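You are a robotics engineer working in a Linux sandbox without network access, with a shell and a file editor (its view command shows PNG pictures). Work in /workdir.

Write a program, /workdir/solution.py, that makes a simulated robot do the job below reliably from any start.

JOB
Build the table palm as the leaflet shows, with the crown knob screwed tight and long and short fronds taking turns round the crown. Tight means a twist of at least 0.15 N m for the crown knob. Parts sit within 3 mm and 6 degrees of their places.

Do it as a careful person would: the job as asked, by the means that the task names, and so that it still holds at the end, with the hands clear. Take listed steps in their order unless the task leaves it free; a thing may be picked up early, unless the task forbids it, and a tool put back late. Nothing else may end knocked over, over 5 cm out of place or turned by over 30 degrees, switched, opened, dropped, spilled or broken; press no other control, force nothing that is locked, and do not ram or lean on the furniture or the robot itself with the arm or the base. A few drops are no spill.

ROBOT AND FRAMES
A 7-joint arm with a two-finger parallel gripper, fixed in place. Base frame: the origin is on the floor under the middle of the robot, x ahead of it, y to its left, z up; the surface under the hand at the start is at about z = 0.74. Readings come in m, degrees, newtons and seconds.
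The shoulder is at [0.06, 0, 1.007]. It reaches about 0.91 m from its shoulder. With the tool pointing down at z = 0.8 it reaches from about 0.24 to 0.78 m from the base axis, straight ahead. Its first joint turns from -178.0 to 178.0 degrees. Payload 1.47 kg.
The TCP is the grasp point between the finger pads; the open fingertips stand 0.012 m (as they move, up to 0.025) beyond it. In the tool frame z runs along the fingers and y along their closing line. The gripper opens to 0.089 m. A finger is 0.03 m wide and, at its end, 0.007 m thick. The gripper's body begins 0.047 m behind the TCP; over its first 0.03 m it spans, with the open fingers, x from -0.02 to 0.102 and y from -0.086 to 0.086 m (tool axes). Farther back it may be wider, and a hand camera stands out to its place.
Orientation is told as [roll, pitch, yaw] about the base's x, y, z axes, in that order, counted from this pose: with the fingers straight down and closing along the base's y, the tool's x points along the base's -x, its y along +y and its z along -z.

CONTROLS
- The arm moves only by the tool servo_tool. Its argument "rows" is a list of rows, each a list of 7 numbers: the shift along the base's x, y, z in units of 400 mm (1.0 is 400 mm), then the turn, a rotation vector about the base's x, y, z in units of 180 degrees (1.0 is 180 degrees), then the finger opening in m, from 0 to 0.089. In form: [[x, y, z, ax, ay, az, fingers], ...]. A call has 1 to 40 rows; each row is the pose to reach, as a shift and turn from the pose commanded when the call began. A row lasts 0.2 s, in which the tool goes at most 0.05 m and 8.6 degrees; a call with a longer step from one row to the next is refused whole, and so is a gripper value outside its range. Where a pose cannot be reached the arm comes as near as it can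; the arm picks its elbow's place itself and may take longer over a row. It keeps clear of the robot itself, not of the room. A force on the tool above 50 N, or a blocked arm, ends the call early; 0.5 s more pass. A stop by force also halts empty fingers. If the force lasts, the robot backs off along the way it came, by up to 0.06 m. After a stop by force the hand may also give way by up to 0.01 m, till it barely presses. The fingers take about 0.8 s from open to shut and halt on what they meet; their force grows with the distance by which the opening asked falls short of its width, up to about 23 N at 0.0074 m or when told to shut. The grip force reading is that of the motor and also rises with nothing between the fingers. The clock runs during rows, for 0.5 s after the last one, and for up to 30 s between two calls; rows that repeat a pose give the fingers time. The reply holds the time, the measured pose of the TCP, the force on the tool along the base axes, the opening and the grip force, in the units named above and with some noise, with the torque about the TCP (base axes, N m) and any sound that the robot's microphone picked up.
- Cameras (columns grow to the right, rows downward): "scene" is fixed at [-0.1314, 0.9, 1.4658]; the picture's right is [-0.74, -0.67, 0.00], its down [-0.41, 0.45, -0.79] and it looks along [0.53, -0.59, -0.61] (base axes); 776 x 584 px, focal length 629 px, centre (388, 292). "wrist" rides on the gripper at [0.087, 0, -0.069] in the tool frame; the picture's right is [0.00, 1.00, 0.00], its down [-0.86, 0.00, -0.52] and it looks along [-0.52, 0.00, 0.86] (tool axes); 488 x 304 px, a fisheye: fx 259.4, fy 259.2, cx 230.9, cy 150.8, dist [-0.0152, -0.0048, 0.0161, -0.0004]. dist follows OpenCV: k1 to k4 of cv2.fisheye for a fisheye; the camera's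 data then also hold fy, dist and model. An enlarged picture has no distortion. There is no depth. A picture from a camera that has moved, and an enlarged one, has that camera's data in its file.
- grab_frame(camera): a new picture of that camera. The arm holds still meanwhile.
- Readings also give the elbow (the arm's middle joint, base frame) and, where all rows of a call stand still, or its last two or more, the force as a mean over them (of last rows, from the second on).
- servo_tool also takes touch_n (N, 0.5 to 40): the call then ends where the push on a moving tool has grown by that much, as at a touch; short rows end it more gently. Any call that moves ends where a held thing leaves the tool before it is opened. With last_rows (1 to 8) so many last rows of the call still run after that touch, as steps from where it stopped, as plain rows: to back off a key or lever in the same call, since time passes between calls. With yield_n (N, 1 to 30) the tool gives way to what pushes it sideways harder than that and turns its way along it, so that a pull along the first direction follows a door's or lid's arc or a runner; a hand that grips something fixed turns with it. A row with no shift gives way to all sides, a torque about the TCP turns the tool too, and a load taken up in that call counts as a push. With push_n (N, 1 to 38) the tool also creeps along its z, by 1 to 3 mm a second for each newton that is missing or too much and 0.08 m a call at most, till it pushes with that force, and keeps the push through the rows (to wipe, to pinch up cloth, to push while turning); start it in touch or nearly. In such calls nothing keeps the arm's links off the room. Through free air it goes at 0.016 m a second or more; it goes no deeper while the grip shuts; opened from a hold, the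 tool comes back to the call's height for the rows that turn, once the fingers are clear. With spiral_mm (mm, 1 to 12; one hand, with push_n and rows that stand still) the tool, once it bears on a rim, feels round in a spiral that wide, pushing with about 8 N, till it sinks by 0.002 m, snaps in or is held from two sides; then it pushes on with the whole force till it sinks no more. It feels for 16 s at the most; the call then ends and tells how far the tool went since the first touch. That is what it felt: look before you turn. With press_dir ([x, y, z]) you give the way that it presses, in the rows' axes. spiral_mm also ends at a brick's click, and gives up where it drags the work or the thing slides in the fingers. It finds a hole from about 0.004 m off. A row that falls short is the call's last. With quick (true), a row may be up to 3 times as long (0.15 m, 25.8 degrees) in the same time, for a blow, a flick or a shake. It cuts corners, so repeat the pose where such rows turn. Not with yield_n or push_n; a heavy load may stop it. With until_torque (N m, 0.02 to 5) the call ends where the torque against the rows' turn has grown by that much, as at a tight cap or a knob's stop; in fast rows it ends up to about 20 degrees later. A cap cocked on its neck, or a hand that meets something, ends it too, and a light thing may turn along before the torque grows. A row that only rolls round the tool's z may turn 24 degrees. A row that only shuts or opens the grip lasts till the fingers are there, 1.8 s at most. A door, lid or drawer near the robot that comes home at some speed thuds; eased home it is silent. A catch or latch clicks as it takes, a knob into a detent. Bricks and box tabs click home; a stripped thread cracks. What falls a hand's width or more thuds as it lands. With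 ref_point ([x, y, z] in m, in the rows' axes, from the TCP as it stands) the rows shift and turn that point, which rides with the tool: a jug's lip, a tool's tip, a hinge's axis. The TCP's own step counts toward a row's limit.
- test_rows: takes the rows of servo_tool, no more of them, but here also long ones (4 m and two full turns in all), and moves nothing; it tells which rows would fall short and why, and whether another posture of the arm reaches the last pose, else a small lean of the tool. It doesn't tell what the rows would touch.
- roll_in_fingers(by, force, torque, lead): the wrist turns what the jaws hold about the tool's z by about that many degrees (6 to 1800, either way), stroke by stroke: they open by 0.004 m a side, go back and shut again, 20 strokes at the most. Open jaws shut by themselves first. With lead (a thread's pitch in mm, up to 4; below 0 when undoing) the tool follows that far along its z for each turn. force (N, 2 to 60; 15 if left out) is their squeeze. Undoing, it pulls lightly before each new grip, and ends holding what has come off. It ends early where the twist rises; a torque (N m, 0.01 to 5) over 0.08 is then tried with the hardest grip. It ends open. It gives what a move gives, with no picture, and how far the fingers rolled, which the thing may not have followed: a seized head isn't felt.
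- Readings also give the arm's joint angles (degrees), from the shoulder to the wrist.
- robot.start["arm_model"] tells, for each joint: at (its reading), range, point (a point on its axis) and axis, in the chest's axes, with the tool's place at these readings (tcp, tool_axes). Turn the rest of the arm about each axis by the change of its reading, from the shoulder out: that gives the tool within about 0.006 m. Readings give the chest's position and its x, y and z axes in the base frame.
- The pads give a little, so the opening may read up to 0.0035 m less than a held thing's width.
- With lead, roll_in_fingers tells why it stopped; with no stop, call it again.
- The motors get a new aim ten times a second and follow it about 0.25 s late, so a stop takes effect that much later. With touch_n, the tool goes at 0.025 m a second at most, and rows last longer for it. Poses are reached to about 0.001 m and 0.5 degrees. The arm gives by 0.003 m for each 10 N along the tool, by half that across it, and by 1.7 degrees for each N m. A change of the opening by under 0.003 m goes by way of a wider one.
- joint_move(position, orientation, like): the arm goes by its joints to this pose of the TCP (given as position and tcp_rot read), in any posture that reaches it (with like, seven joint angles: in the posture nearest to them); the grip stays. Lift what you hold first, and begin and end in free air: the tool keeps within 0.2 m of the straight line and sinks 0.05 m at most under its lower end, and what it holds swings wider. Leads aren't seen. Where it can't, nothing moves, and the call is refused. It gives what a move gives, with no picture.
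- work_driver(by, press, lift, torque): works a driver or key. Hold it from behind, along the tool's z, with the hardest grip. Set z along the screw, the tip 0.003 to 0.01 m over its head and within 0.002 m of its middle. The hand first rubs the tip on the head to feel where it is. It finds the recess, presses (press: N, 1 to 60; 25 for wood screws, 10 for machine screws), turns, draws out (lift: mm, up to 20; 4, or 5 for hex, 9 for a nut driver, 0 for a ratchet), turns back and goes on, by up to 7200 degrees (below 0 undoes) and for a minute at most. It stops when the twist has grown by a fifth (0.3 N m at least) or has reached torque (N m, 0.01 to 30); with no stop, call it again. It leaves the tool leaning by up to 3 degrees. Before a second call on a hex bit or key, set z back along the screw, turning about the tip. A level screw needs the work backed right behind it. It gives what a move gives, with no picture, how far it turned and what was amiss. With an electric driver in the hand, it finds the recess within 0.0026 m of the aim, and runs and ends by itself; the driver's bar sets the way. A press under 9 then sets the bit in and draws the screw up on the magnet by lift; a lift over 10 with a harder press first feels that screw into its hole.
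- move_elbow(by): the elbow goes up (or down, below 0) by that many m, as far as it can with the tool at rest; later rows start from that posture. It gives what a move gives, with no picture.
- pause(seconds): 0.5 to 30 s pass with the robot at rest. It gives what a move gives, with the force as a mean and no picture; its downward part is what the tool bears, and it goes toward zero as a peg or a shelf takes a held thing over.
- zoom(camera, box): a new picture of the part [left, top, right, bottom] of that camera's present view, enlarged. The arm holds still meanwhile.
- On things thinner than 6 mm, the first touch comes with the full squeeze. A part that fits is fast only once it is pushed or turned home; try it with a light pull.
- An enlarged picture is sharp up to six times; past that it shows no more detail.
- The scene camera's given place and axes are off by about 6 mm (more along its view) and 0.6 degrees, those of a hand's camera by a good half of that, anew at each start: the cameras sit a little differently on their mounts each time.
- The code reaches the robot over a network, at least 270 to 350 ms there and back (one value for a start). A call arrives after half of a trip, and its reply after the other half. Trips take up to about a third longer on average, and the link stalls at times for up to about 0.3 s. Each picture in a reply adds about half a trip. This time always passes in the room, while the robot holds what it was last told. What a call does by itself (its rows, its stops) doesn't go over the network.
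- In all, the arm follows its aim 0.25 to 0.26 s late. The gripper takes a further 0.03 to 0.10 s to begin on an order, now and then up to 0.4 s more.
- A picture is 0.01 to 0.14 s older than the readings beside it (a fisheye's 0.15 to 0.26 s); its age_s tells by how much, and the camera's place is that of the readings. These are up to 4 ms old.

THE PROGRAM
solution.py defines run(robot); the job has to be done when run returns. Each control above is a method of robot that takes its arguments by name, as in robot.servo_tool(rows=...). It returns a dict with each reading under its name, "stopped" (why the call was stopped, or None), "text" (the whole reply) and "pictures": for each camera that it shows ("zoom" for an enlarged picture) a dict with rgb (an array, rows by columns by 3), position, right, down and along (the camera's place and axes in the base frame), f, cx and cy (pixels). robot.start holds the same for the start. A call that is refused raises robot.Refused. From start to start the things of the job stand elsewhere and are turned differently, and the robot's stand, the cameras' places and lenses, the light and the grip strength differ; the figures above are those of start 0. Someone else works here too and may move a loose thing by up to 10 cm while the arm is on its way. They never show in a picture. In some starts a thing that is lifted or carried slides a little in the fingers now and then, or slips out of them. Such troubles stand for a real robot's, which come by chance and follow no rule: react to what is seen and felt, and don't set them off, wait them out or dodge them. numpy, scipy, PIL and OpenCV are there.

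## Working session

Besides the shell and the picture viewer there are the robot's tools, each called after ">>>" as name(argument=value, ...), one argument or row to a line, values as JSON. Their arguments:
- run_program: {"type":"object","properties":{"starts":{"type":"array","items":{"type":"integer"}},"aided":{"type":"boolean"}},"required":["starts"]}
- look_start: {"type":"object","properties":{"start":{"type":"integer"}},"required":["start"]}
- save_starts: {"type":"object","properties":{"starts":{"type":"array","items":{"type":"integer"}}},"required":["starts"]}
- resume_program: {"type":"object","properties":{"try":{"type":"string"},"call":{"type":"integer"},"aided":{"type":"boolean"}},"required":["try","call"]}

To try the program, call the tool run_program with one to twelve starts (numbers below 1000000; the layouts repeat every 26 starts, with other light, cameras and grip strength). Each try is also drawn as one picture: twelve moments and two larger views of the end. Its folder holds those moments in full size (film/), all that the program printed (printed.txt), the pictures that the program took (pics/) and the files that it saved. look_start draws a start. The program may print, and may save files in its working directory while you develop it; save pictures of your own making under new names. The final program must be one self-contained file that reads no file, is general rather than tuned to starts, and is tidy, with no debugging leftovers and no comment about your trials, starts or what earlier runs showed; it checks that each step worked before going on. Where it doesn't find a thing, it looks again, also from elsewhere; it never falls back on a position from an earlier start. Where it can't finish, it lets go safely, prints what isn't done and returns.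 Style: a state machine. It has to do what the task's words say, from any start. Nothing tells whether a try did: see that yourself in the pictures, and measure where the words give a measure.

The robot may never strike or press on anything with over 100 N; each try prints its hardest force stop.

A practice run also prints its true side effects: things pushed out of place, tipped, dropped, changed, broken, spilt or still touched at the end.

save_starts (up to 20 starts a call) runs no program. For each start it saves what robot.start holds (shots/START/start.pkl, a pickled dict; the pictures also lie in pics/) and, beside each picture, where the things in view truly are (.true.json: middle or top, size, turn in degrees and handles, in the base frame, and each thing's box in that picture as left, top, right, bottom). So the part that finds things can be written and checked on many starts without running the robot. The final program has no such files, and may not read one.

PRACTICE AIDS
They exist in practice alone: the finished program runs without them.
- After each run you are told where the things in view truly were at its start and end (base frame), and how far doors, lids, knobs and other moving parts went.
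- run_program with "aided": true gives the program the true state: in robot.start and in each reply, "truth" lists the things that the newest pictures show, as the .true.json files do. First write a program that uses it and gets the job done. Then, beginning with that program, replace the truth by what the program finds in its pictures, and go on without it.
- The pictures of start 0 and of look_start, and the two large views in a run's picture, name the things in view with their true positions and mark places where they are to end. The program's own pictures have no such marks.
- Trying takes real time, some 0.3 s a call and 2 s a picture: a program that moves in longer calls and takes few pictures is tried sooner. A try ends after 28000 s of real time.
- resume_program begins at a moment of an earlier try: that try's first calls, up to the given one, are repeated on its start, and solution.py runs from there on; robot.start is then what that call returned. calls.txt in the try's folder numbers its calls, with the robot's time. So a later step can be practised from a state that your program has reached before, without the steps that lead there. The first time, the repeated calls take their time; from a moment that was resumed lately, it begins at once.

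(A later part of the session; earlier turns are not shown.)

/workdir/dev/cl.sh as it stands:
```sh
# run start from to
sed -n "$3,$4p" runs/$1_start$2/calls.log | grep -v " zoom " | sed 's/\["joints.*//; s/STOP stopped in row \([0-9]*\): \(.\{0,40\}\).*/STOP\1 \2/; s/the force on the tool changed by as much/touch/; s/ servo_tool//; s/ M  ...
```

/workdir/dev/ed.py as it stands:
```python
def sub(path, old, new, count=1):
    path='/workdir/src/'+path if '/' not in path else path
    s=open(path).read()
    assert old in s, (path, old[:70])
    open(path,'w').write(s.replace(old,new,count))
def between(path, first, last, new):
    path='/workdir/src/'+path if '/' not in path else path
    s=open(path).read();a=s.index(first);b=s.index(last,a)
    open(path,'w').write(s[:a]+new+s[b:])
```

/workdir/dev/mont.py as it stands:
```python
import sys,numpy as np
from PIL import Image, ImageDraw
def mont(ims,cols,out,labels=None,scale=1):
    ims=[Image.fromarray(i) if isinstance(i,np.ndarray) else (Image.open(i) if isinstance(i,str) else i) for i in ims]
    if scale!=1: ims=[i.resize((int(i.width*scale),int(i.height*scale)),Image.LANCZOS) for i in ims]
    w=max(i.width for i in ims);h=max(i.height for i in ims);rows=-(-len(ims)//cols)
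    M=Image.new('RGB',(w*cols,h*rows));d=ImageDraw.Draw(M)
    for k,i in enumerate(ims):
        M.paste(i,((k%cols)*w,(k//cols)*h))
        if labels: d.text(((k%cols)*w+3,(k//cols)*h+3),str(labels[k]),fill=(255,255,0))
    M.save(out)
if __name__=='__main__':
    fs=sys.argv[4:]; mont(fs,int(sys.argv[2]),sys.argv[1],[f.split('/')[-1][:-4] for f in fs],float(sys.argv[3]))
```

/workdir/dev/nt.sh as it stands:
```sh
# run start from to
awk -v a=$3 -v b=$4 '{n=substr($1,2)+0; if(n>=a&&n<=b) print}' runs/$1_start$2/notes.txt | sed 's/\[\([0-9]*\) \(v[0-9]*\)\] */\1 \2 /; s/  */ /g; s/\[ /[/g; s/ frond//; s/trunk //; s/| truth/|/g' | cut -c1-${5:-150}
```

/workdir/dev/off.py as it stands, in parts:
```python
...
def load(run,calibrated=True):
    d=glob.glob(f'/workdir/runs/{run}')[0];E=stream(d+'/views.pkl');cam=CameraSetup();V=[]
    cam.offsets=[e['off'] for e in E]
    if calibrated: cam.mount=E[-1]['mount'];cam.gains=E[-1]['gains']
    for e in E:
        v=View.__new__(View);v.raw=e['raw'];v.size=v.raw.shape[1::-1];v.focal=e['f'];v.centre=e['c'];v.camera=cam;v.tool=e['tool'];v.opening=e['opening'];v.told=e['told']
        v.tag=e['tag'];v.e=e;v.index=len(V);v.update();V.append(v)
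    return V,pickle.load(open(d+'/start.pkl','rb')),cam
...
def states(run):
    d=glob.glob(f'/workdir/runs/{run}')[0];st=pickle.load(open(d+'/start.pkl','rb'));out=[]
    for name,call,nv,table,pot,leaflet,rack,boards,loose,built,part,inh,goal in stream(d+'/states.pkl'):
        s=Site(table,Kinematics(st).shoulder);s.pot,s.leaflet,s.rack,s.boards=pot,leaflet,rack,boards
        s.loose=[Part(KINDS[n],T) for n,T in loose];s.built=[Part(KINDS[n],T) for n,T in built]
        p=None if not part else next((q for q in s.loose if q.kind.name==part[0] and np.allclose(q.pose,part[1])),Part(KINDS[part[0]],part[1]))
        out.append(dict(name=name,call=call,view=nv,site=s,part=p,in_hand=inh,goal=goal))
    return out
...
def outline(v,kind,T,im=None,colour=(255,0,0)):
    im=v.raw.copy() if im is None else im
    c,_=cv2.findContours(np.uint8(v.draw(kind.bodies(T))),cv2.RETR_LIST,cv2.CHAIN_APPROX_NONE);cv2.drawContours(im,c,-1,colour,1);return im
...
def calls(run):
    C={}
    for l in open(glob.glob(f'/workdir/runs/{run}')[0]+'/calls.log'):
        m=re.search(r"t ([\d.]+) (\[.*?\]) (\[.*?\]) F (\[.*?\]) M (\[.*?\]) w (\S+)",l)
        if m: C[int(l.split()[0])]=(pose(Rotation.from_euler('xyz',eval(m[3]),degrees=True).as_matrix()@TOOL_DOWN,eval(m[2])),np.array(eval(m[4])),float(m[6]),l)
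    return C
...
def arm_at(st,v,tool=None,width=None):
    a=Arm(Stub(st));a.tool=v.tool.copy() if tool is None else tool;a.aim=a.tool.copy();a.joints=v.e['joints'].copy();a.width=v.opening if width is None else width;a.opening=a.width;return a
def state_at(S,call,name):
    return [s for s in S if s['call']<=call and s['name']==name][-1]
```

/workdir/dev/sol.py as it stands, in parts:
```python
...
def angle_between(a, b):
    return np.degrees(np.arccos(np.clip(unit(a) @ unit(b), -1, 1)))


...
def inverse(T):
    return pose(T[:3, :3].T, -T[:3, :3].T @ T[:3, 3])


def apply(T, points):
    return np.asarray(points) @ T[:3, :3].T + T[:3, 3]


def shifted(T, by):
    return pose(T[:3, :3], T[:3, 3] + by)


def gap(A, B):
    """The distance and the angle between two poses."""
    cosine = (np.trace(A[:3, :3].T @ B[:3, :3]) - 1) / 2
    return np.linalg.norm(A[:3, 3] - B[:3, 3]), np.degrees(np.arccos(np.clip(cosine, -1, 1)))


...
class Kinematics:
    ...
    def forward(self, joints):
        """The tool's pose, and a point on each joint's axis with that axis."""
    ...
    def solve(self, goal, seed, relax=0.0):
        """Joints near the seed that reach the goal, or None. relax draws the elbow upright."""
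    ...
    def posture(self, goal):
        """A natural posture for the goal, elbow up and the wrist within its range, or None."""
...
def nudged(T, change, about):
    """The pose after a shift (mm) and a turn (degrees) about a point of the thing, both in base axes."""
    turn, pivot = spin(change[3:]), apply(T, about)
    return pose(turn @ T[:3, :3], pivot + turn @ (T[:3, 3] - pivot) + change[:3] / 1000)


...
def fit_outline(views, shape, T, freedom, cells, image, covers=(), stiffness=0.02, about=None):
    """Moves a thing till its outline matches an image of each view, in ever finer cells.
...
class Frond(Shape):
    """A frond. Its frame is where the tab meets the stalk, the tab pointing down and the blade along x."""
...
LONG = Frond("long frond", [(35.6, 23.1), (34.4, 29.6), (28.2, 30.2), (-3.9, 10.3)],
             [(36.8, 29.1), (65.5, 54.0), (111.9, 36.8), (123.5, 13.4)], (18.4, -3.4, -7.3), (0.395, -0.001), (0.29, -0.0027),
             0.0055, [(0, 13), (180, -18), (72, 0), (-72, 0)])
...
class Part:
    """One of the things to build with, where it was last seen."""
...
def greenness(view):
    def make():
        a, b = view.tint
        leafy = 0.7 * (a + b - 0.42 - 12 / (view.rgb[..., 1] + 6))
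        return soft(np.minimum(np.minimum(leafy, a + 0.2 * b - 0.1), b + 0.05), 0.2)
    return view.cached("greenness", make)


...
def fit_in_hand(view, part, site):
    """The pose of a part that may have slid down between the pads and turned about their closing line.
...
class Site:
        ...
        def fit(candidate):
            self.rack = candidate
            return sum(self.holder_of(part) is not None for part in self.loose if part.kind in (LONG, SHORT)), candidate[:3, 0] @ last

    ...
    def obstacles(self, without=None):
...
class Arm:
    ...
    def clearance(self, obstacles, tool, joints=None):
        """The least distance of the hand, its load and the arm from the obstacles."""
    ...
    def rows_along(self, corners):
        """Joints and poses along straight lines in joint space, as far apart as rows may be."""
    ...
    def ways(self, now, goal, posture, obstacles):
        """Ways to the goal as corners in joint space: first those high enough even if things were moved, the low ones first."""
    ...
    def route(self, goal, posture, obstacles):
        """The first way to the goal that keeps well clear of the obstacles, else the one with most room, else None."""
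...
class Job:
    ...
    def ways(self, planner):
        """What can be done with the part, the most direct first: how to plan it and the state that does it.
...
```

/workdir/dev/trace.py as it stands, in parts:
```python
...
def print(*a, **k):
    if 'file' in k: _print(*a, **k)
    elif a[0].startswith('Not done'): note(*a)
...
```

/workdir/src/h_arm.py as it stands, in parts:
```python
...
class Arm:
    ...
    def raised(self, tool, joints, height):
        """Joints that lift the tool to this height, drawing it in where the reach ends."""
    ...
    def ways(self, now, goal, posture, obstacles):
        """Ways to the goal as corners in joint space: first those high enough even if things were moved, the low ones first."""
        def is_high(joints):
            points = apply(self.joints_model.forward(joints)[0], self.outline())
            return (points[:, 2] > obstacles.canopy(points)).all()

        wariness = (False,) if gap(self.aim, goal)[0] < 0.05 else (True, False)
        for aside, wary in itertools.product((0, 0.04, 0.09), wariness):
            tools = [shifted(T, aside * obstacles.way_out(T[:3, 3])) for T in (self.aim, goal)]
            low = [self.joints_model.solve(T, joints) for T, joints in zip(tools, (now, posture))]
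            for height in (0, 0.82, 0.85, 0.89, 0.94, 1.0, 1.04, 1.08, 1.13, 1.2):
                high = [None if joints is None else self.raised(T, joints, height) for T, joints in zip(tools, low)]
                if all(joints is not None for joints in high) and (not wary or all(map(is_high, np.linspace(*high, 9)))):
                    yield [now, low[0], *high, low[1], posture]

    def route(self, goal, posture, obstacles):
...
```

```bash
cd /workdir; cat src/a_core.py | sed -n 95,269p
```

```text
    return np.linalg.norm(A[:3, 3] - B[:3, 3]), np.degrees(np.arccos(np.clip(cosine, -1, 1)))


def blend(A, B, share):
    turn = spin(share * rotvec_of(B[:3, :3] @ A[:3, :3].T))
    return pose(turn @ A[:3, :3], A[:3, 3] + share * (B[:3, 3] - A[:3, 3]))


def circle(radius, z=0.0, count=48):
    a = np.linspace(0, 2 * np.pi, count, endpoint=False)
    return np.column_stack([radius * np.cos(a), radius * np.sin(a), np.full(count, z)])


def grid(xs, ys, zs):
    return np.stack(np.meshgrid(xs, ys, zs, indexing="ij"), -1).reshape(-1, 3).astype(float)


# ---------------------------------------------------------------- the arm and the hand

CAMERA = pose(frame(np.array([-0.5171, 0, 0.8559]), Y), [0.0867, 0, -0.0691])
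WIDE_OPEN = 0.089


def finger_tip(opening):
    """How far the fingertips stand beyond the TCP."""
    return np.interp(opening, [0, 0.02, 0.036, 0.055, 0.075, 0.089], [0.025, 0.0247, 0.0236, 0.021, 0.0165, 0.012])


@functools.lru_cache(256)
def hand_boxes(opening):
    """The hand as boxes in the tool frame: their lower corners and their upper corners."""
    h, tip = opening / 2, finger_tip(opening)
    finger = [(0.015, h, h + 0.007, tip - 0.039, tip),
              (0.008, h + 0.007, h + 0.014, tip - 0.040, tip - 0.007),
              (0.014, h + 0.004, h + 0.018, tip - 0.072, tip - 0.039),
              (0.009, h + 0.018, h + 0.028, tip - 0.072, tip - 0.046),
              (0.009, h + 0.028, h + 0.040, tip - 0.080, tip - 0.055),
              (0.007, 0.040, 0.054 + 0.375 * opening, -0.085, tip - 0.060)]
    body = [(-0.022, 0.031, 0.051, -0.078, -0.047), (-0.030, 0.035, 0.051, -0.115, -0.078),
            (-0.040, 0.040, 0.052, -0.200, -0.115), (-0.057, -0.030, 0.017, -0.120, -0.079),
            (0.035, 0.080, 0.008, -0.125, -0.084), (0.074, 0.103, 0.016, -0.098, -0.060)]
    boxes = [((-x, y0, z0), (x, y1, z1)) for x, a, b, z0, z1 in finger for y0, y1 in ((a, b), (-b, -a))]
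    boxes += [((x0, -y, z0), (x1, y, z1)) for x0, x1, y, z0, z1 in body]
    return np.array(boxes).transpose(1, 0, 2)


@functools.lru_cache(256)
def hand_corners(opening):
    low, high = hand_boxes(opening)
    return low[:, None] + grid((0, 1), (0, 1), (0, 1)) * (high - low)[:, None]


class Kinematics:
    """The arm's joints, as the robot describes them at the start."""

    def __init__(self, start):
        model = start["arm_model"]
        chest = pose(np.array(start["chest axes"]).T, start["chest position"])
        self.zero = np.array(model["at"])
        self.low, self.high = np.array(model["range"]).T + [[4], [-4]]
        self.points = apply(chest, model["point"])
        self.axes = unit(np.array(model["axis"]) @ chest[:3, :3].T)
        self.home = chest @ pose(np.array(model["tool_axes"]).T, model["tcp"])
        self.home[:3, :3] = frame(self.home[:3, 2], self.home[:3, 0])
        self.shoulder = self.points[1]

    def forward(self, joints):
        """The tool's pose, and a point on each joint's axis with that axis."""
        R, t = np.eye(3), np.zeros(3)
        points, axes = np.empty((7, 3)), np.empty((7, 3))
        for i, change in enumerate(joints - self.zero):
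            points[i], axes[i] = R @ self.points[i] + t, R @ self.axes[i]
            R = R @ spin(self.axes[i] * change)
            t = points[i] - R @ self.points[i]
        return pose(R, t) @ self.home, points, axes

    def solve(self, goal, seed, relax=0.0):
        """Joints near the seed that reach the goal, or None. relax draws the elbow upright."""
        joints = np.array(seed, float)
        for count in range(40):
            T, points, axes = self.forward(joints)
            turn = cv2.Rodrigues(goal[:3, :3] @ T[:3, :3].T)[0].ravel()
            error = np.r_[goal[:3, 3] - T[:3, 3], 0.3 * turn]
            pull = relax if count < 10 else 0.0
            if not pull and np.linalg.norm(error) < 2e-4:
                return joints
            J = np.vstack([np.cross(axes, T[:3, 3] - points).T, 0.3 * axes.T])
            wish = -pull * np.radians(joints) * [0, 0, 1, 0, 0.3, 0, 0]
            step = np.degrees(wish + J.T @ np.linalg.solve(J @ J.T + 1e-4 * np.eye(6), error - J @ wish))
            joints += step * min(1.0, 25 / max(np.abs(step).max(), 1e-9))
            joints[:6] = np.clip(joints[:6], self.low[:6], self.high[:6])
        return None

    def posture(self, goal):
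        """A natural posture for the goal, elbow up and the wrist within its range, or None."""
        bearing = azimuth_of(goal[:3, 3] - self.shoulder)
        for swing in (0, 35, -35):
            seed = np.array([bearing - swing, 0, swing, 120, 0, 60, 0.0])
            level = self.forward(seed)[0]
            seed[6] = azimuth_of(level[:3, :3].T @ frame(level[:3, 2], goal[:3, 0])[:, 0])
            joints = self.solve(goal, seed, relax=0.0 if swing else 0.4)
            if joints is None:
                return None
            joints[6] = wrap(joints[6])
            if self.low[6] < joints[6] < self.high[6]:
                return joints
        return None

    def strain(self, joints):
        """0 for a comfortable posture, rising to about 1 at the end of a joint or with the arm stretched out."""
        room = np.minimum(joints - self.low, self.high - joints).min()
        return max(1 - room / 15, 0) + max(1 - joints[3] / 35, 0)

    def is_easy(self, goal):
        joints = self.posture(goal)
        return joints is not None and self.strain(joints) < 0.9

    def links(self, joints):
        """Centres of balls that cover the arm from the elbow to the wrist. Near its base the arm minds itself."""
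        points = self.forward(joints)[1]
        balls = np.vstack([np.linspace(points[3], points[4], 7), np.linspace(points[4], points[6], 3)[1:]])
        return balls[np.linalg.norm(balls[:, :2] - self.shoulder[:2], axis=1) > 0.165]


class Obstacles:
    """Points to keep clear of, each with a margin of its own.

    floor gives the height of the ground under points; canopy gives a height that is safe even if things were moved.
    """
    LINK_RADIUS = 0.065

    def __init__(self, clouds, floor, canopy):
        self.points = np.vstack([points for points, _ in clouds])
        self.margins = np.concatenate([np.zeros(len(points)) + margin for points, margin in clouds])
        self.tree = cKDTree(self.points)
        self.floor, self.canopy = floor, canopy

    def within(self, centre, radius):
        near = np.linalg.norm(self.points - centre, axis=1) < radius
        return Obstacles([(self.points[near], self.margins[near]), (centre[None] - Z, 0.0)], self.floor, self.canopy)

    def hand(self, tool, opening, sweep=0.0):
        """The least distance of the hand, as it comes so far along its fingers. Its tips may go close to the ground."""
        corners = apply(tool, hand_corners(opening).reshape(-1, 3))
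        heights = corners[:, 2] - self.floor(corners)
        clear = min(heights[16:].min(), max(heights[:16].min(), 6 * heights[:16].min() - 0.003), 0.03)
        x, y, z = np.float32(tool[:3, :3].T @ (self.points - tool[:3, 3]).T)
        y = np.abs(y)
        near = (z < 0.055) & (z > -0.29) & (y < 0.11) & (x < 0.135) & (x > -0.09) & ((z < -0.015) | (np.abs(x) < 0.045))
        if clear > 0 and near.any():
            low, high = hand_boxes(opening)
            low, high = np.float32(low - sweep * Z)[high[:, 1] > 0], np.float32(high)[high[:, 1] > 0]
            beyond = [np.maximum(low[:, [i]] - v[near], v[near] - high[:, [i]]) for i, v in enumerate((x, y, z))]
            distance = np.sqrt(sum(np.maximum(b, 0) ** 2 for b in beyond)) + np.minimum(np.maximum.reduce(beyond), 0)
            clear = min(clear, (distance.min(0) - self.margins[near]).min())
        return clear

    def cloud(self, points, radius=0.0):
        distance, nearest = self.tree.query(points, distance_upper_bound=radius + 0.06)
        distance -= np.append(self.margins, 0)[nearest]
        return np.minimum(distance, points[:, 2] - self.floor(points)).min(initial=1.0) - radius

    def way_out(self, place):
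        """The level direction that leads away from what stands higher than this place."""
        offsets = place - self.points
        return unit(offsets[(offsets[:, 2] < -0.04) & (np.linalg.norm(offsets[:, :2], axis=1) < 0.2)].sum(0) * [1, 1, 0])

    def hides(self, eye, target, radius):
        """The share of a ball round the target that things between it and the eye cover."""
        depth = np.linalg.norm(target - eye)
        local = (self.points - eye) @ frame(target - eye, X + 0.1 * Y)
        local = local[(local[:, 2] > 0.02) & (local[:, 2] < depth - 0.035)]
        seen = local[:, :2] * depth / local[:, 2:]
        cells = np.floor(seen[np.linalg.norm(seen, axis=1) < radius] / radius * 3)
        return len(np.unique(cells, axis=0)) / 32
```

```bash
cd /workdir; cat > dev/v3.py <<'E'
import sys;sys.path.insert(0,'/workdir/dev')
from off import *
run='017_start32';S=states(run);V,st,cam=load(run);C=calls(run)
e=state_at(S,881,'turn_over');site=e['site'];arm=arm_at(st,V[155],C[881][0],0.0079);arm.load=apply(e['in_hand'],LONG.cloud)
ob=site.obstacles();print(arm.tool[:3,3],arm.joints,site.pot[:3,3],len(site.built))
for h in (.04,.06,.025):
    g=shifted(e['goal'],h*Z)@inverse(e['in_hand']);p=arm.joints_model.posture(g);print(g[:3,3],p,arm.clearance(ob,g),arm.clearance(ob,g,p),arm.clearance(ob,arm.aim),arm.clearance(ob,arm.aim,arm.joints))
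    if p is not None:
        r=arm.route(g,p,ob);print(None if r is None else len(r))
e=state_at(S,666,'check_frond')
mont([outline(v,LONG,e['part'].pose) for v in V[125:129]],4,'/workdir/pics/m.png')
E
export OMP_NUM_THREADS=1; python dev/v3.py; bash dev/nt.sh 017 32 630 661;bash dev/cl.sh 017 32 640 661 150
```

```text
[ 0.4352 -0.2645  0.8223] [ -43.1   47.8  -22.7   90.2   51.4   99.5 -148.3] [0.4838 0.2505 0.7782] 11
[0.4217 0.4545 0.9028] [ 77.6405  36.8803  -6.4261  93.1285 -59.9704  81.1966 -50.0992] 0.03 0.03 0.03 0.03
None
[0.4217 0.4545 0.9228] [ 77.4778  34.977   -6.0505  92.9347 -60.0195  82.4588 -51.7838] 0.03 0.03 0.03 0.03
None
[0.4217 0.4545 0.8878] [ 77.7785  38.3926  -6.7274  93.144  -59.9206  80.2634 -48.8809] 0.025000000000000022 0.025000000000000022 0.03 0.03
None
633 v127 press 3 part at [464.6 250.9 990.4] off [0.3 -0.1 47.2] F [-0.6 0.7 1.2]
638 v127 press 3 part at [461.3 255.9 988. ] off [0.7 -0. 44.8] F [-0.1 0.7 0. ]
644 v127 press 3 part at [458.3 252.1 985.6] off [-1.6 0.5 42.4] F [-0.6 1.2 0.5]
648 v127 press 3 part at [467.9 253. 991.7] off [1.1 0.1 48.5] F [-0.5 0.5 0.6]
654 v127 press 3 part at [461.3 253.3 988.2] off [-1.1 -0.1 45. ] F [-0.8 -0.6 0.6]
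655 v127 press 10 part at [461.3 253.5 988.1] off [0. 0.1 43.9] F [-1.5 -0.6 1. ]
656 v127 ease 0.0081 0.0081 3.8 [-2.18 0.63 1.27]
657 v127 press 5.0 part at [462.7 252.5 943.6] off [1.2 -0.7 -0.7] F [-0.1 0.9 0.3]
660 v127 >> check_frond long t 1216.6
640 plant {1} t 1189.5 [0.4479,0.2521,1.0274] [0.2,-9.8,171.5] F [0.1,0.1,-0.1] w 0.0081 23.6  
641 plant {2} t 1190.7 [0.4482,0.253,1.0284] [0.2,-9.8,171.6] F [0.5,0.3,0.0] w 0.0081 23.2  
642 plant {2} t 1191.9 [0.4479,0.2533,1.0284] [0.0,-10.2,171.1] F [-0.7,-0.6,-0.5] w 0.0081 23.4  
643 plant {13,t3} t 1193.6 [0.4467,0.254,1.0193] [0.0,-10.3,171.1] F [-0.2,0.6,-0.4] w 0.0081 22.8 STOP4 touch
644 plant {11,t3} t 1194.8 [0.4468,0.2538,1.0193] [0.0,-10.2,171.1] F [-0.6,1.2,0.5] w 0.0081 23.5 STOP2 touch
645 plant {2} t 1196.1 [0.4475,0.2544,1.0284] [0.0,-10.2,171.1] F [1.1,0.7,-0.1] w 0.0081 23.2  
646 plant {1} t 1197.1 [0.4551,0.2543,1.0284] [0.0,-10.2,171.6] F [0.0,0.9,-0.2] w 0.0081 23.1  
647 plant {13,t3} t 1198.5 [0.4555,0.2551,1.0252] [0.0,-10.2,171.6] F [-0.8,-0.2,0.0] w 0.0081 23.3 STOP3 touch
648 plant {13,t3} t 1199.7 [0.4564,0.2545,1.0254] [-0.1,-10.2,171.7] F [-0.5,0.5,0.6] w 0.0081 23.3 STOP2 touch
649 plant {1} t 1200.7 [0.4563,0.2542,1.0296] [0.0,-10.2,171.6] F [-0.1,0.1,-0.1] w 0.0081 22.9  
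650 plant {1} t 1201.8 [0.4513,0.2544,1.0294] [0.2,-9.8,171.1] F [-0.3,0.6,-0.8] w 0.0081 23.0  
651 plant {2} t 1203.0 [0.4513,0.2547,1.029] [0.2,-9.8,171.1] F [0.2,0.8,-0.4] w 0.0081 22.6  
652 plant {2} t 1204.2 [0.4504,0.2551,1.0288] [0.0,-10.2,171.1] F [1.2,0.5,-0.5] w 0.0081 22.4  
653 plant {14,t3} t 1205.8 [0.4502,0.2552,1.0222] [0.0,-10.3,171.1] F [-0.7,-0.9,-0.1] w 0.0081 22.5 STOP4 touch
654 plant {12,t3} t 1207.1 [0.4498,0.255,1.0219] [0.0,-10.2,171.1] F [-0.8,-0.6,0.6] w 0.0081 23.3 STOP3 touch
655 plant {12,t10} t 1208.6 [0.4498,0.2551,1.0218] [-0.1,-10.3,171.2] F [-1.5,-0.6,1.0] w 0.0081 22.8 STOP3 touch
656 plant {2} t 1209.9 [0.4502,0.2547,1.0221] [-0.1,-10.4,171.2] F [-2.18,0.63,1.27] w 0.0081 3.8  
657 plant {11,t5.0} t 1212.9 [0.451,0.2543,0.9772] [0.2,-9.9,171.2] F [-0.1,0.9,0.3] w 0.0081 4.0  
658 plant {2} t 1214.3 [0.4511,0.2546,0.9777] [0.2,-9.8,171.2] F [-0.11,-0.2,-0.14] w 0.0156 0.1  
659 plant {2} t 1215.6 [0.4537,0.2538,0.9984] [0.1,-9.8,171.1] F [1.6,0.0,-0.3] w 0.0156 0.0  
660 plant {1} t 1216.6 [0.4588,0.2533,1.0313] [0.2,-9.8,171.1] F [0.7,-0.1,0.0] w 0.0156 0.1  
661 check_frond {4} t 1218.8 [0.4359,0.3364,1.1188] [0.1,-1.7,171.3] F [-0.6,0.0,-0.2] w 0.0156 0.1  
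```

View /workdir/pics/m.png

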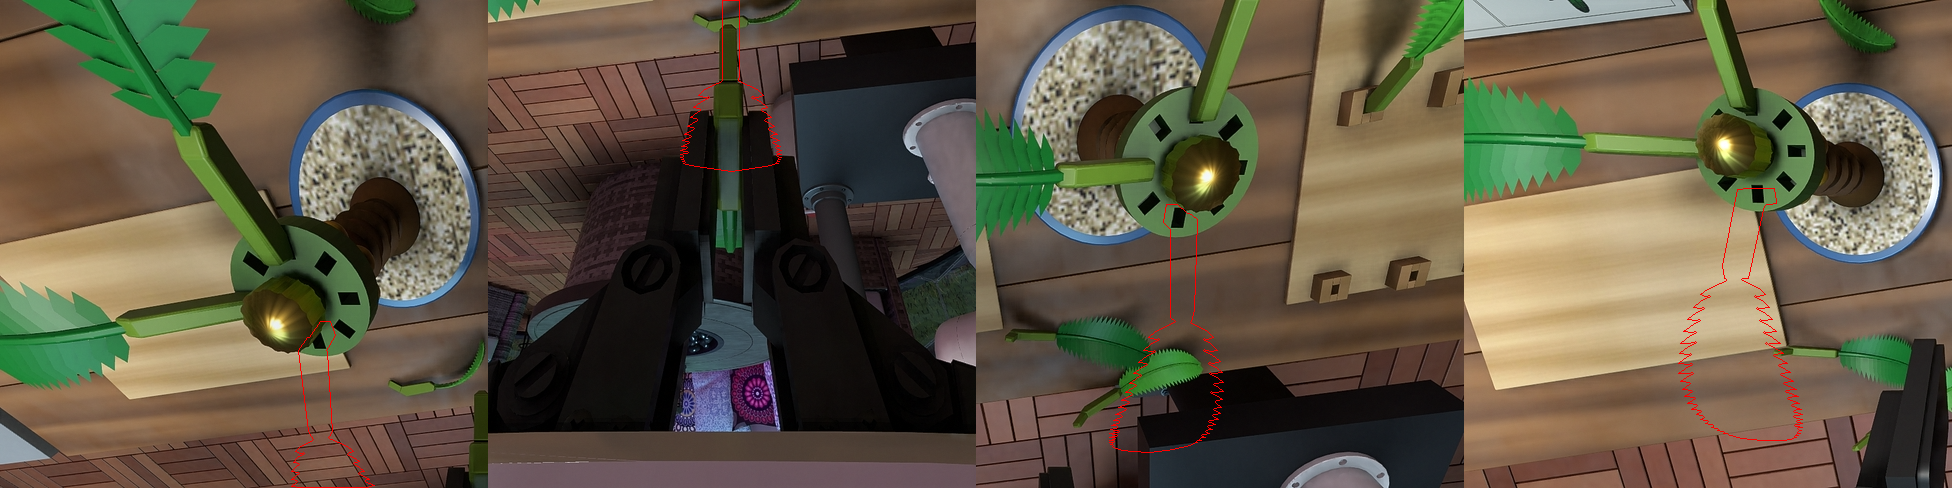

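```bash
cd /workdir; bash dev/nt.sh 017 32 590 633; bash dev/cl.sh 017 32 606 633 140; sed -n '/^def fit_in_hand/,/^def [a-z_]*(/p' src/e_parts.py
```

```text
592 v125 >> plant long t 1130.2
595 v126 crownfit (array([0.6, -0.2, 0. ]), np.float64(-0.6), ' | d[0.2 0.1 0.2] yaw-54 tilt0', 'my yaw', np.float64(-9.3))
598 v127 inhand prior | d[-4.1 0.6 22. ] yaw171 tilt23 KEPT [0. 0. 0.] [0. 0. 0.] | d[-4.1 0.6 22. ] yaw171 tilt23
602 v127 press 3 part at [459.4 259.2 984.8] off [-3.4 5.6 41.5] F [-2.7 0.8 0.7]
607 v127 press 3 part at [465.1 254.7 990.5] off [0.5 1.5 47.3] F [0.4 0.7 0.6]
611 v127 press 3 part at [459.5 254.3 986.8] off [-0.7 0.6 43.6] F [0.5 0.2 0.7]
615 v127 press 3 part at [462.9 255.7 989.2] off [0.2 0.1 46. ] F [-0.4 0.1 0.2]
621 v127 press 3 part at [462.4 250.4 988.5] off [0.1 -0.7 45.2] F [-0.9 0.3 0.5]
627 v127 press 3 part at [465.3 255.3 990.6] off [0.4 0. 47.4] F [-0.2 0.2 1.1]
633 v127 press 3 part at [464.6 250.9 990.4] off [0.3 -0.1 47.2] F [-0.6 0.7 1.2]
606 plant {2} t 1148.5 [0.4531,0.2563,1.0238] [-0.1,-10.3,171.7] F [-2.67,0.72,2.43] w 0.0081 23.1  
607 plant {12,t3} t 1149.7 [0.4536,0.2563,1.0242] [0.0,-10.3,171.6] F [0.4,0.7,0.6] w 0.0081 23.0 STOP2 touch
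608 plant {1} t 1150.7 [0.454,0.2555,1.0268] [0.0,-10.3,171.6] F [-0.2,-0.5,0.0] w 0.0081 22.6  
609 plant {1} t 1151.8 [0.4483,0.2555,1.0283] [0.0,-10.3,171.2] F [-1.0,-0.3,0.1] w 0.0081 23.1  
610 plant {13,t3} t 1153.4 [0.448,0.256,1.0204] [0.0,-10.3,171.2] F [-1.2,-0.3,0.8] w 0.0081 22.5 STOP4 touch
611 plant {11,t3} t 1154.7 [0.448,0.256,1.0205] [0.0,-10.3,171.1] F [0.5,0.2,0.7] w 0.0081 22.9 STOP2 touch
612 plant {1} t 1155.7 [0.4481,0.2557,1.0281] [0.0,-10.2,171.1] F [-0.3,-0.1,-0.1] w 0.0081 23.2  
613 plant {1} t 1156.7 [0.4515,0.2572,1.0277] [0.0,-10.3,171.1] F [0.8,0.5,0.5] w 0.0081 22.8  
614 plant {13,t3} t 1158.2 [0.4515,0.2575,1.0229] [0.0,-10.3,171.2] F [-0.4,-0.3,0.4] w 0.0081 23.3 STOP3 touch
615 plant {12,t3} t 1159.5 [0.4514,0.2574,1.0229] [0.0,-10.3,171.1] F [-0.4,0.1,0.2] w 0.0081 22.8 STOP2 touch
616 plant {1} t 1160.5 [0.4518,0.258,1.0282] [0.0,-10.3,171.1] F [0.0,0.9,-1.1] w 0.0081 22.9  
617 plant {1} t 1161.6 [0.4506,0.2535,1.0281] [0.2,-9.8,171.6] F [-0.4,0.3,-0.9] w 0.0081 22.8  
618 plant {2} t 1162.8 [0.4506,0.2536,1.028] [0.3,-9.8,171.6] F [-1.3,0.5,-0.2] w 0.0081 22.8  
619 plant {2} t 1164.0 [0.451,0.2524,1.0278] [0.3,-9.8,171.6] F [0.0,-1.3,-0.1] w 0.0081 22.8  
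620 plant {13,t3} t 1165.5 [0.4505,0.2521,1.0219] [0.3,-9.9,171.6] F [-0.9,-0.3,-0.5] w 0.0081 22.7 STOP3 touch
621 plant {12,t3} t 1166.8 [0.4507,0.2522,1.0221] [0.3,-9.8,171.6] F [-0.9,0.3,0.5] w 0.0081 22.5 STOP2 touch
622 plant {1} t 1167.9 [0.4497,0.253,1.0278] [0.3,-9.8,171.6] F [0.4,-0.6,-0.4] w 0.0081 23.1  
623 plant {1} t 1168.9 [0.453,0.2575,1.028] [0.0,-10.3,171.1] F [1.1,0.5,0.3] w 0.0081 22.8  
624 plant {2} t 1170.2 [0.4529,0.2575,1.028] [0.0,-10.3,171.2] F [-0.7,-0.9,0.1] w 0.0081 23.0  
625 plant {2} t 1171.4 [0.4537,0.2571,1.0289] [0.0,-10.3,171.1] F [-0.1,0.7,-0.6] w 0.0081 22.8  
626 plant {13,t3} t 1172.9 [0.4539,0.257,1.0243] [0.0,-10.3,171.2] F [-0.6,0.0,0.4] w 0.0081 22.5 STOP3 touch
627 plant {12,t3} t 1174.1 [0.4538,0.257,1.0243] [0.0,-10.3,171.2] F [-0.2,0.2,1.1] w 0.0081 22.2 STOP2 touch
628 plant {1} t 1175.2 [0.4536,0.2566,1.0278] [0.0,-10.3,171.1] F [0.2,-0.5,-1.6] w 0.0081 22.8  
629 plant {1} t 1176.2 [0.4529,0.2516,1.0279] [0.0,-10.2,171.1] F [-0.5,-1.1,0.3] w 0.0081 22.6  
630 plant {2} t 1177.4 [0.4528,0.2519,1.0277] [0.0,-10.3,171.1] F [0.0,-0.5,0.6] w 0.0081 22.9  
631 plant {2} t 1178.7 [0.4528,0.2519,1.0277] [0.0,-10.2,171.7] F [-1.3,0.1,0.2] w 0.0081 22.8  
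632 plant {13,t3} t 1180.1 [0.4531,0.2522,1.0241] [0.0,-10.3,171.6] F [0.0,0.4,1.1] w 0.0081 22.8 STOP3 touch
633 plant {12,t3} t 1181.3 [0.4531,0.2525,1.0241] [0.0,-10.3,171.6] F [-0.6,0.7,1.2] w 0.0081 22.8 STOP2 touch
def fit_in_hand(view, part, site):
    """The pose of a part that may have slid down between the pads and turned about their closing line.

    One picture hardly tells how far a frond has sunk, so its pose changes only on clear evidence, and its tab never sinks.
    """
    kind, closing, none = part.kind, view.tool[:3, 1], np.zeros(3)
    down = unit(closing * closing[2] - Z)
    freedom = np.array([[*closing, *none], [*np.cross(closing, down), *none], [*down, *none], [*none, *closing]])
    if kind is KNOB:
        return part.pose
    if kind in TRUNK:
        T, support = fit_edges([view], kind.hole, part.pose, freedom, (0.004, 0.003, 0.0015, 0.0006),
                               stiffness=np.array([0.05, 0.5, 0.01, 0.05]))
        return T if support > 0.5 else part.pose
    covers = [body for other in site.loose + site.built if other.kind in (CROWN, LONG, SHORT) for body in other.bodies]
    about, cells = apply(inverse(part.pose) @ view.tool, 0.012 * Z), (0.004, 0.003, 0.0015, 0.001)
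    unmoved = fit_outline([view], kind, part.pose, freedom[:1], cells, greenness, covers)[1]
    T, overlap, _ = fit_outline([view], kind, part.pose, freedom, cells, greenness, covers, np.array([0.3, 1, 0.3, 0.1]), about)
    if overlap < max(unmoved + 0.13, 0.75):
        return part.pose
    return shifted(T, max(apply(part.pose, -Frond.TAB * Z)[2] - apply(T, -Frond.TAB * Z)[2], 0) * Z)
```

```bash
cd /workdir; cat >> dev/v3.py <<'E'
g=shifted(e0['goal'],.04*Z)@inverse(e0['in_hand']) if 0 else g
p=arm.joints_model.posture(g);now=arm.joints_model.solve(arm.aim,arm.joints)
for corners in arm.ways(now,g,p,ob):
    path=arm.rows_along(corners);c=[(arm.clearance(ob,T),arm.clearance(ob,T,j)) for j,T in path];k=np.argmin([x[1] for x in c])
    print([round(arm.joints_model.forward(j)[0][2,3],2) for j in corners[2:4]],len(path),k,np.round(c[k],3),path[k][1][:3,3],path[k][0].round())
E
export OMP_NUM_THREADS=1; python dev/v3.py | tail -n +8 | head -50
```

```text
[np.float64(0.82), np.float64(0.89)] 26 17 [-0.031 -0.059] [0.506  0.1609 0.8218] [ 45.  39. -11.  95. -29.  85. -76.]
[np.float64(0.82), np.float64(0.89)] 26 17 [-0.031 -0.059] [0.506  0.1609 0.8218] [ 45.  39. -11.  95. -29.  85. -76.]
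[np.float64(0.85), np.float64(0.89)] 27 18 [-0.033 -0.061] [0.5074 0.1621 0.8303] [ 46.  38. -11.  95. -29.  85. -75.]
[np.float64(0.89), np.float64(0.89)] 29 20 [-0.021 -0.057] [0.5095 0.2017 0.8491] [ 51.  37. -11.  95. -34.  85. -71.]
[np.float64(0.94), np.float64(0.94)] 31 21 [-0.04  -0.063] [0.5105 0.218  0.8962] [ 53.  32. -11.  94. -36.  88. -72.]
[np.float64(1.0), np.float64(1.0)] 33 20 [-0.016 -0.016] [0.5131 0.1292 0.9327] [ 41.  27. -13.  91. -24.  95. -83.]
[np.float64(1.04), np.float64(1.04)] 34 20 [-0.013 -0.013] [0.5168 0.1415 0.9683] [ 43.  25. -13.  89. -25.  97. -83.]
[np.float64(1.08), np.float64(1.08)] 36 27 [0. 0.] [0.4682 0.3811 1.0589] [ 71.  25.  -9.  84. -52.  94. -71.]
[np.float64(1.13), np.float64(1.13)] 38 28 [0.001 0.001] [0.4796 0.3613 1.0997] [ 69.  24.  -9.  79. -50.  98. -77.]
[np.float64(1.2), np.float64(1.2)] 40 23 [0. 0.] [0.5333 0.1694 1.1012] [ 43.  25. -14.  67. -24. 110. -90.]
[np.float64(0.82), np.float64(0.89)] 27 18 [-0.066 -0.066] [0.5077 0.2279 0.8269] [ 51.  43. -10.  88. -31.  87. -74.]
[np.float64(0.82), np.float64(0.89)] 27 18 [-0.066 -0.066] [0.5077 0.2279 0.8269] [ 51.  43. -10.  88. -31.  87. -74.]
[np.float64(0.85), np.float64(0.89)] 28 19 [-0.059 -0.063] [0.5086 0.23   0.8349] [ 52.  42. -10.  88. -32.  88. -73.]
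[np.float64(0.89), np.float64(0.89)] 30 19 [-0.021 -0.061] [0.5125 0.1956 0.8421] [ 48.  40. -11.  88. -28.  89. -76.]
[np.float64(0.94), np.float64(0.94)] 32 18 [-0.039 -0.063] [0.5141 0.138  0.8784] [ 40.  35. -12.  88. -21.  93. -83.]
[np.float64(1.0), np.float64(1.0)] 34 20 [-0.018 -0.018] [0.5195 0.1548 0.9324] [ 42.  31. -13.  85. -23.  97. -84.]
[np.float64(1.04), np.float64(1.04)] 35 21 [-0.013 -0.013] [0.5215 0.2043 0.9748] [ 49.  30. -12.  82. -28.  99. -82.]
[np.float64(1.08), np.float64(1.08)] 37 24 [-0.003 -0.003] [0.5077 0.2978 1.0287] [ 60.  30. -10.  77. -38. 100. -79.]
[np.float64(1.13), np.float64(1.13)] 39 28 [0. 0.] [0.4732 0.3897 1.0974] [ 70.  30.  -9.  69. -48. 102. -79.]
[np.float64(1.2), np.float64(1.2)] 42 20 [0.001 0.001] [0.5423 0.0911 1.0827] [ 27.  29. -16.  59.  -7. 117. -95.]
[np.float64(0.82), np.float64(0.89)] 30 17 [-0.073 -0.073] [0.5167 0.2289 0.8162] [ 48.  48. -10.  79. -25.  92. -80.]
[np.float64(0.82), np.float64(0.89)] 30 17 [-0.073 -0.073] [0.5167 0.2289 0.8162] [ 48.  48. -10.  79. -25.  92. -80.]
[np.float64(0.85), np.float64(0.89)] 31 18 [-0.065 -0.065] [0.5178 0.231  0.8256] [ 49.  47. -10.  79. -26.  92. -80.]
[np.float64(0.89), np.float64(0.89)] 33 16 [-0.016 -0.061] [0.5196 0.1244 0.8285] [ 35.  44. -13.  82. -14.  95. -89.]
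[np.float64(0.94), np.float64(0.94)] 34 20 [-0.033 -0.06 ] [0.5207 0.2497 0.8877] [ 51.  42. -10.  77. -28.  96. -79.]
[np.float64(1.0), np.float64(1.0)] 37 19 [-0.018 -0.018] [0.5315 0.1498 0.9277] [ 38.  37. -13.  77. -17. 102. -89.]
[np.float64(1.04), np.float64(1.04)] 38 19 [-0.015 -0.015] [0.536  0.1612 0.9632] [ 40.  35. -13.  73. -18. 105. -90.]
[np.float64(1.08), np.float64(1.08)] 39 23 [-0.002 -0.002] [0.523  0.2945 1.0192] [ 56.  37. -11.  65. -32. 106. -84.]
[np.float64(1.13), np.float64(1.13)] 42 24 [0. 0.] [0.5356 0.2743 1.0571] [ 52.  38. -12.  56. -30. 111. -90.]
[np.float64(1.2), np.float64(1.2)] 44 21 [0.001 0.001] [0.5285 0.1369 1.0878] [ 34.  30. -15.  58. -11. 119. -94.]
```

```bash
cd /workdir; cat > /tmp/e.py <<'E'
import sys;sys.path.insert(0,'dev')
from ed import *
sub('src/h_arm.py','''                if all(joints is not None for joints in high) and (not wary or all(map(is_high, np.linspace(*high, 9)))):
                    yield [now, low[0], *high, low[1], posture]
''','''                if any(joints is None for joints in high):
                    continue
                half = np.mean(high, 0)
                half = self.raised(self.joints_model.forward(half)[0], half, height - 0.01)
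                if half is not None and (not wary or all(map(is_high, np.linspace(high, half, 5).reshape(-1, 7)))):
                    yield [now, low[0], high[0], half, high[1], low[1], posture]
''')
sub('src/h_arm.py','1.08, 1.13, 1.2):','1.08, 1.13, 1.2, 1.27):')
E
python /tmp/e.py; python dev/build.py; export OMP_NUM_THREADS=1; python dev/v3.py | head -7; sed -n '/^def fit_outline/,/^def [a-z_]*(/p' src/c_fit.py; ls dev | tr '\n' ' '; grep -h inhand runs/017_*/notes.txt | grep -v 'tilt[0-4] \(KEPT\| \[\)' | cut -c1-200 | head -30
```

```text
2473 lines
[ 0.4352 -0.2645  0.8223] [ -43.1   47.8  -22.7   90.2   51.4   99.5 -148.3] [0.4838 0.2505 0.7782] 11
[0.4217 0.4545 0.9028] [ 77.6405  36.8803  -6.4261  93.1285 -59.9704  81.1966 -50.0992] 0.03 0.03 0.03 0.03
41
[0.4217 0.4545 0.9228] [ 77.4778  34.977   -6.0505  92.9347 -60.0195  82.4588 -51.7838] 0.03 0.03 0.03 0.03
41
[0.4217 0.4545 0.8878] [ 77.7785  38.3926  -6.7274  93.144  -59.9206  80.2634 -48.8809] 0.025000000000000022 0.025000000000000022 0.03 0.03
42
def fit_outline(views, shape, T, freedom, cells, image, covers=(), stiffness=0.02, about=None):
    """Moves a thing till its outline matches an image of each view, in ever finer cells.

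    Returns its pose, the overlap (0 to 1) of outline and image, and how many whole views of it there are.
    """
    about = shape.middle if about is None else about
    lever = np.linalg.norm(np.ptp(shape.points, axis=0)) / 3
    masks = [np.float32(view.lit * ~view.draw(covers, 1)) for view in views]
    start, change, windows = T, np.zeros(len(freedom)), []
    for cell in cells:
        steps = 0.4 * cell * np.abs(freedom) @ np.repeat([1000, np.degrees(1 / lever)], 3)
        windows = [Window(view, shape, T, cell, image(view), mask) for view, mask in zip(views, masks)]

        def misses(x):
            moved = nudged(start, x @ freedom, about)
            return np.concatenate([window.misses(moved) for window in windows])

        for _ in range(5):
            for window in windows:
                window.watch(T)
            if sum(window.band.sum() for window in windows) < 20:
                return T, 0.0, 0.0
            miss = misses(change)
            J = np.column_stack([(misses(change + step) - misses(change - step)) / 2 for step in np.diag(steps)]) / steps
            weight = 1 / (1 + (miss / 0.5) ** 2)
            step = -np.linalg.solve(J.T @ (J * weight[:, None]) + np.diag(stiffness + 0.02 / steps ** 2),
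                                    J.T @ (weight * miss) + stiffness * change)
            size = np.abs(step / steps).max()
            change = change + step * min(1.3, 6 / max(size, 1e-9))
            T = nudged(start, change @ freedom, about)
            if size < 0.2:
                break
    common = either = sights = 0.0
    for window in windows:
        window.watch(T)
        drawn = window.render(T)
        common += np.minimum(drawn, window.seen)[window.band].sum()
        either += np.maximum(drawn, window.seen)[window.band].sum()
        sights += drawn[window.band].sum() / max(drawn.sum(), 1)
    return T, common / max(either, 1), sights
a.txt b.txt build.py c2.py cal0.py cal1.py cl.sh col.py core0.py dbg.py e1.py e2.py ed.py ext.py fm.py fr_long_24.npy fr_long_26.npy fr_short_24.npy fr_short_26.npy frfit.py inst.pkl inst_long.pkl inst_short.pkl kin1.py kin2.py l.txt l4.txt lib0.py lint.py mont.py mounts.pkl nt.sh o.png off.py pix.npy pk.npy q1.py q2.py q3.py q4.py q5.py q6.py r1.py r10.py r2.py r3.py r4.py r5.py r6.py r7.py r8.py r9.py rectlib.py s.txt s1.py s2.py s3.py s4.py s4.txt scene0.pkl scene1.pkl scene10.pkl scene11.pkl scene12.pkl scene2.pkl scene3.pkl scene4.pkl scene5.pkl scene6.pkl scene8.pkl scene9.pkl shape_long_24.npy shape_long_25.npy shape_long_26.npy shape_short_24.npy site0.pkl site1.pkl site10.pkl site11.pkl site12.pkl site2.pkl site3.pkl site4.pkl site5.pkl site6.pkl site8.pkl site9.pkl sol.py t1.py t10.py t11.py t12.py t13.py t14.py t2.py t3.py t4.py t5.py t6.py t7.py t8.py t9.py tb.sh tr.py trace.py u1.py u10.py u11.py u12.py u13.py u14.py u15.py u16.py u17.py u18.py u19.py u2.py u20.py u21.py u3.py u4.py u5.py u6.py u7.py u8.py u9.py v1.py v2.py v3.py x_collect.py x_drop.py x_ease.py x_fronds.py x_probe.py [310 v66]    inhand prior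  KEPT [0. 0. 0.] [0. 0. 0.] 
[509 v116]    inhand prior  KEPT [0. 0. 0.] [0. 0. 0.] 
[567 v125]    inhand prior  | truth d[-0.9 -0.4 10.3] yaw1 tilt6  [ 1.9 -0.6  0.1] [-0.  -5.4  0. ]  | truth d[1.9 0.2 4.4] yaw1 tilt6
[341 v79]    inhand prior  KEPT [0. 0. 0.] [0. 0. 0.] 
[294 v66]    inhand prior  KEPT [0. 0. 0.] [0. 0. 0.] 
[408 v93]    inhand prior  KEPT [0. 0. 0.] [0. 0. 0.] 
[598 v127]    inhand prior  | truth d[-4.1  0.6 22. ] yaw171 tilt23 KEPT [0. 0. 0.] [0. 0. 0.]  | truth d[-4.1  0.6 22. ] yaw171 tilt23
[288 v66]    inhand prior  KEPT [0. 0. 0.] [0. 0. 0.] 
[461 v82]    inhand prior  KEPT [0. 0. 0.] [0. 0. 0.] 
[480 v99]    inhand prior  KEPT [0. 0. 0.] [0. 0. 0.] 
[336 v80]    inhand prior  KEPT [0. 0. 0.] [0. 0. 0.] 
[660 v138]    inhand prior  KEPT [0. 0. 0.] [0. 0. 0.] 
[787 v154]    inhand prior  KEPT [0. 0. 0.] [0. 0. 0.] 
```

```bash
cd /workdir; cat > /tmp/e.py <<'E'
import sys;sys.path.insert(0,'dev')
from ed import *
sub('src/e_parts.py','''    T, overlap, _ = fit_outline([view], kind, part.pose, freedom, cells, greenness, covers, np.array([0.3, 1, 0.3, 0.1]), about)
    if overlap < max(unmoved + 0.13, 0.75):
''','''    starts = [part.pose] + [nudged(part.pose, np.r_[sunk * down * 1000, turn * closing], about)
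                            for sunk, turn in itertools.product((0, 0.008), (-26, -13, 13, 26)) if unmoved < 0.7]
    T, overlap, _ = max((fit_outline([view], kind, start, freedom, cells, greenness, covers, np.array([0.3, 1, 0.3, 0.1]), about)
                         for start in starts), key=lambda fit: fit[1] - 0.003 * gap(fit[0], part.pose)[1])
    if overlap < max(unmoved + 0.13, 0.75):
''')
E
python /tmp/e.py; sed -n '/^def nudged/,/^def [a-z_]*(/p' src/*.py; python dev/build.py; cat > dev/v4.py <<'E'
import sys;sys.path.insert(0,'/workdir/dev')
from off import *
import sol
_f=sol.fit_outline;L=[]
def f(*a,**k):
    r=_f(*a,**k);L.append(r);return r
sol.fit_outline=f
for run in sys.argv[1:]:
    S=states(run);V,st,cam=load(run)
    for e,n in zip(S,S[1:]):
        if e['name'] in('plant','park') and n['view']-e['view']==(2 if e['name']=='plant' else 1):
            v=V[n['view']-1];p=Part(e['part'].kind,v.tool@e['in_hand']);L.clear();T=sol.fit_in_hand(v,p,e['site'])
            t=min([t for t in v.e['truth'] if 'frond' in t['name']],key=lambda t:np.linalg.norm(p.middle-t['centre']),default=None)
            if len(L)>2 or T is not p.pose or (t and np.linalg.norm(p.middle-t['centre'])>.005): print(run,v.index,np.round([l[1] for l in L],2),'KEPT' if T is p.pose else f'{gap(T,p.pose)[1]:.0f}',t and (((p.middle-t['centre'])*1000).round(1),((apply(T,p.kind.middle)-t['centre'])*1000).round(1),t['tilt']),flush=True)
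E
export OMP_NUM_THREADS=1; (python dev/v4.py 017_start{26,27,28,29,30,31} > /tmp/a.txt 2>&1 & python dev/v4.py 017_start{32,33,34,35,36,37} 016_start{4,6,10} > /tmp/b.txt 2>&1; wait); cat /tmp/a.txt /tmp/b.txt
```

```text
def nudged(T, change, about):
    """The pose after a shift (mm) and a turn (degrees) about a point of the thing, both in base axes."""
    turn, pivot = spin(change[3:]), apply(T, about)
    return pose(turn @ T[:3, :3], pivot + turn @ (T[:3, 3] - pivot) + change[:3] / 1000)


def loop(points):
2476 lines
017_start28 124 [0.72 0.94] 5 (array([-0.8, -0.5, 10.4]), array([1.9, 0.2, 4.6]), 6)
017_start31 74 [0.81 0.94] 2 (array([ 0.2, -0.7,  4. ]), array([0.4, 0.3, 1.4]), 3)
017_start32 126 [0.4  0.56 0.19 0.51 0.56 0.61 0.3  0.52 0.59 0.6 ] KEPT (array([-4. ,  0.5, 22. ]), array([-4. ,  0.5, 22. ]), 23)
```

```bash
cd /workdir; cat > dev/v5.py <<'E'
import sys;sys.path.insert(0,'/workdir/dev')
from off import *
import sol
_f=sol.fit_outline;L=[]
def f(*a,**k):
    r=_f(*a,**k);L.append(r);return r
sol.fit_outline=f
run='017_start32';S=states(run);V,st,cam=load(run);e=state_at(S,598,'plant');v=V[126];p=Part(LONG,v.tool@e['in_hand']);sol.fit_in_hand(v,p,e['site'])
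t=min([t for t in v.e['truth'] if 'frond' in t['name']],key=lambda t:np.linalg.norm(p.middle-t['centre']));print(t,inverse(e['in_hand']))
for l in L: print(round(l[1],2),((apply(l[0],LONG.middle)-t['centre'])*1000).round(),angle_between(l[0][:3,2],Z).round(), ((apply(l[0],-Frond.TAB*Z)-apply(p.pose,-Frond.TAB*Z))*1000).round())
g=np.uint8(np.dstack([greenness(v).clip(0,1)*255]*3))
mont([outline(v,LONG,L[k][0],(255*(v.raw/255)**.6).astype(np.uint8)) for k in (0,5,9)]+[g],4,'/workdir/pics/m.png')
E
export OMP_NUM_THREADS=1; python dev/v5.py
```

```text
{'name': 'long frond', 'centre': [0.407, 0.262, 1.011], 'size': [0.129, 0.052, 0.061], 'yaw': 171.0, 'tilt': 23, 'foot_top_z': [0.957, 1.064]} [[-0.9844 -0.0002  0.1761  0.0118]
 [-0.      1.      0.0009 -0.    ]
 [-0.1761  0.0008 -0.9844  0.0337]
 [ 0.      0.      0.      1.    ]]
0.4 [-4.  1. 22.] 0.0 [ 0.  0. -0.]
0.56 [-2.  1. 14.] 8.0 [ 5. -0.  1.]
0.19 [-3.  1. 37.] 21.0 [-14.   3.  -5.]
0.51 [-3.  1. 17.] 2.0 [ 1.  0. -3.]
0.56 [-1.  0. 12.] 13.0 [ 8. -1.  5.]
0.61 [ 4. -0.  3.] 26.0 [15. -2. 10.]
0.3 [-4.  1. 25.] 16.0 [-11.   2. -13.]
0.52 [-4.  1. 12.] 0.0 [ -1.   1. -11.]
0.59 [0. 0. 1.] 18.0 [11. -1. -2.]
0.6 [ 2. -0.  0.] 22.0 [13. -2.  3.]
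```

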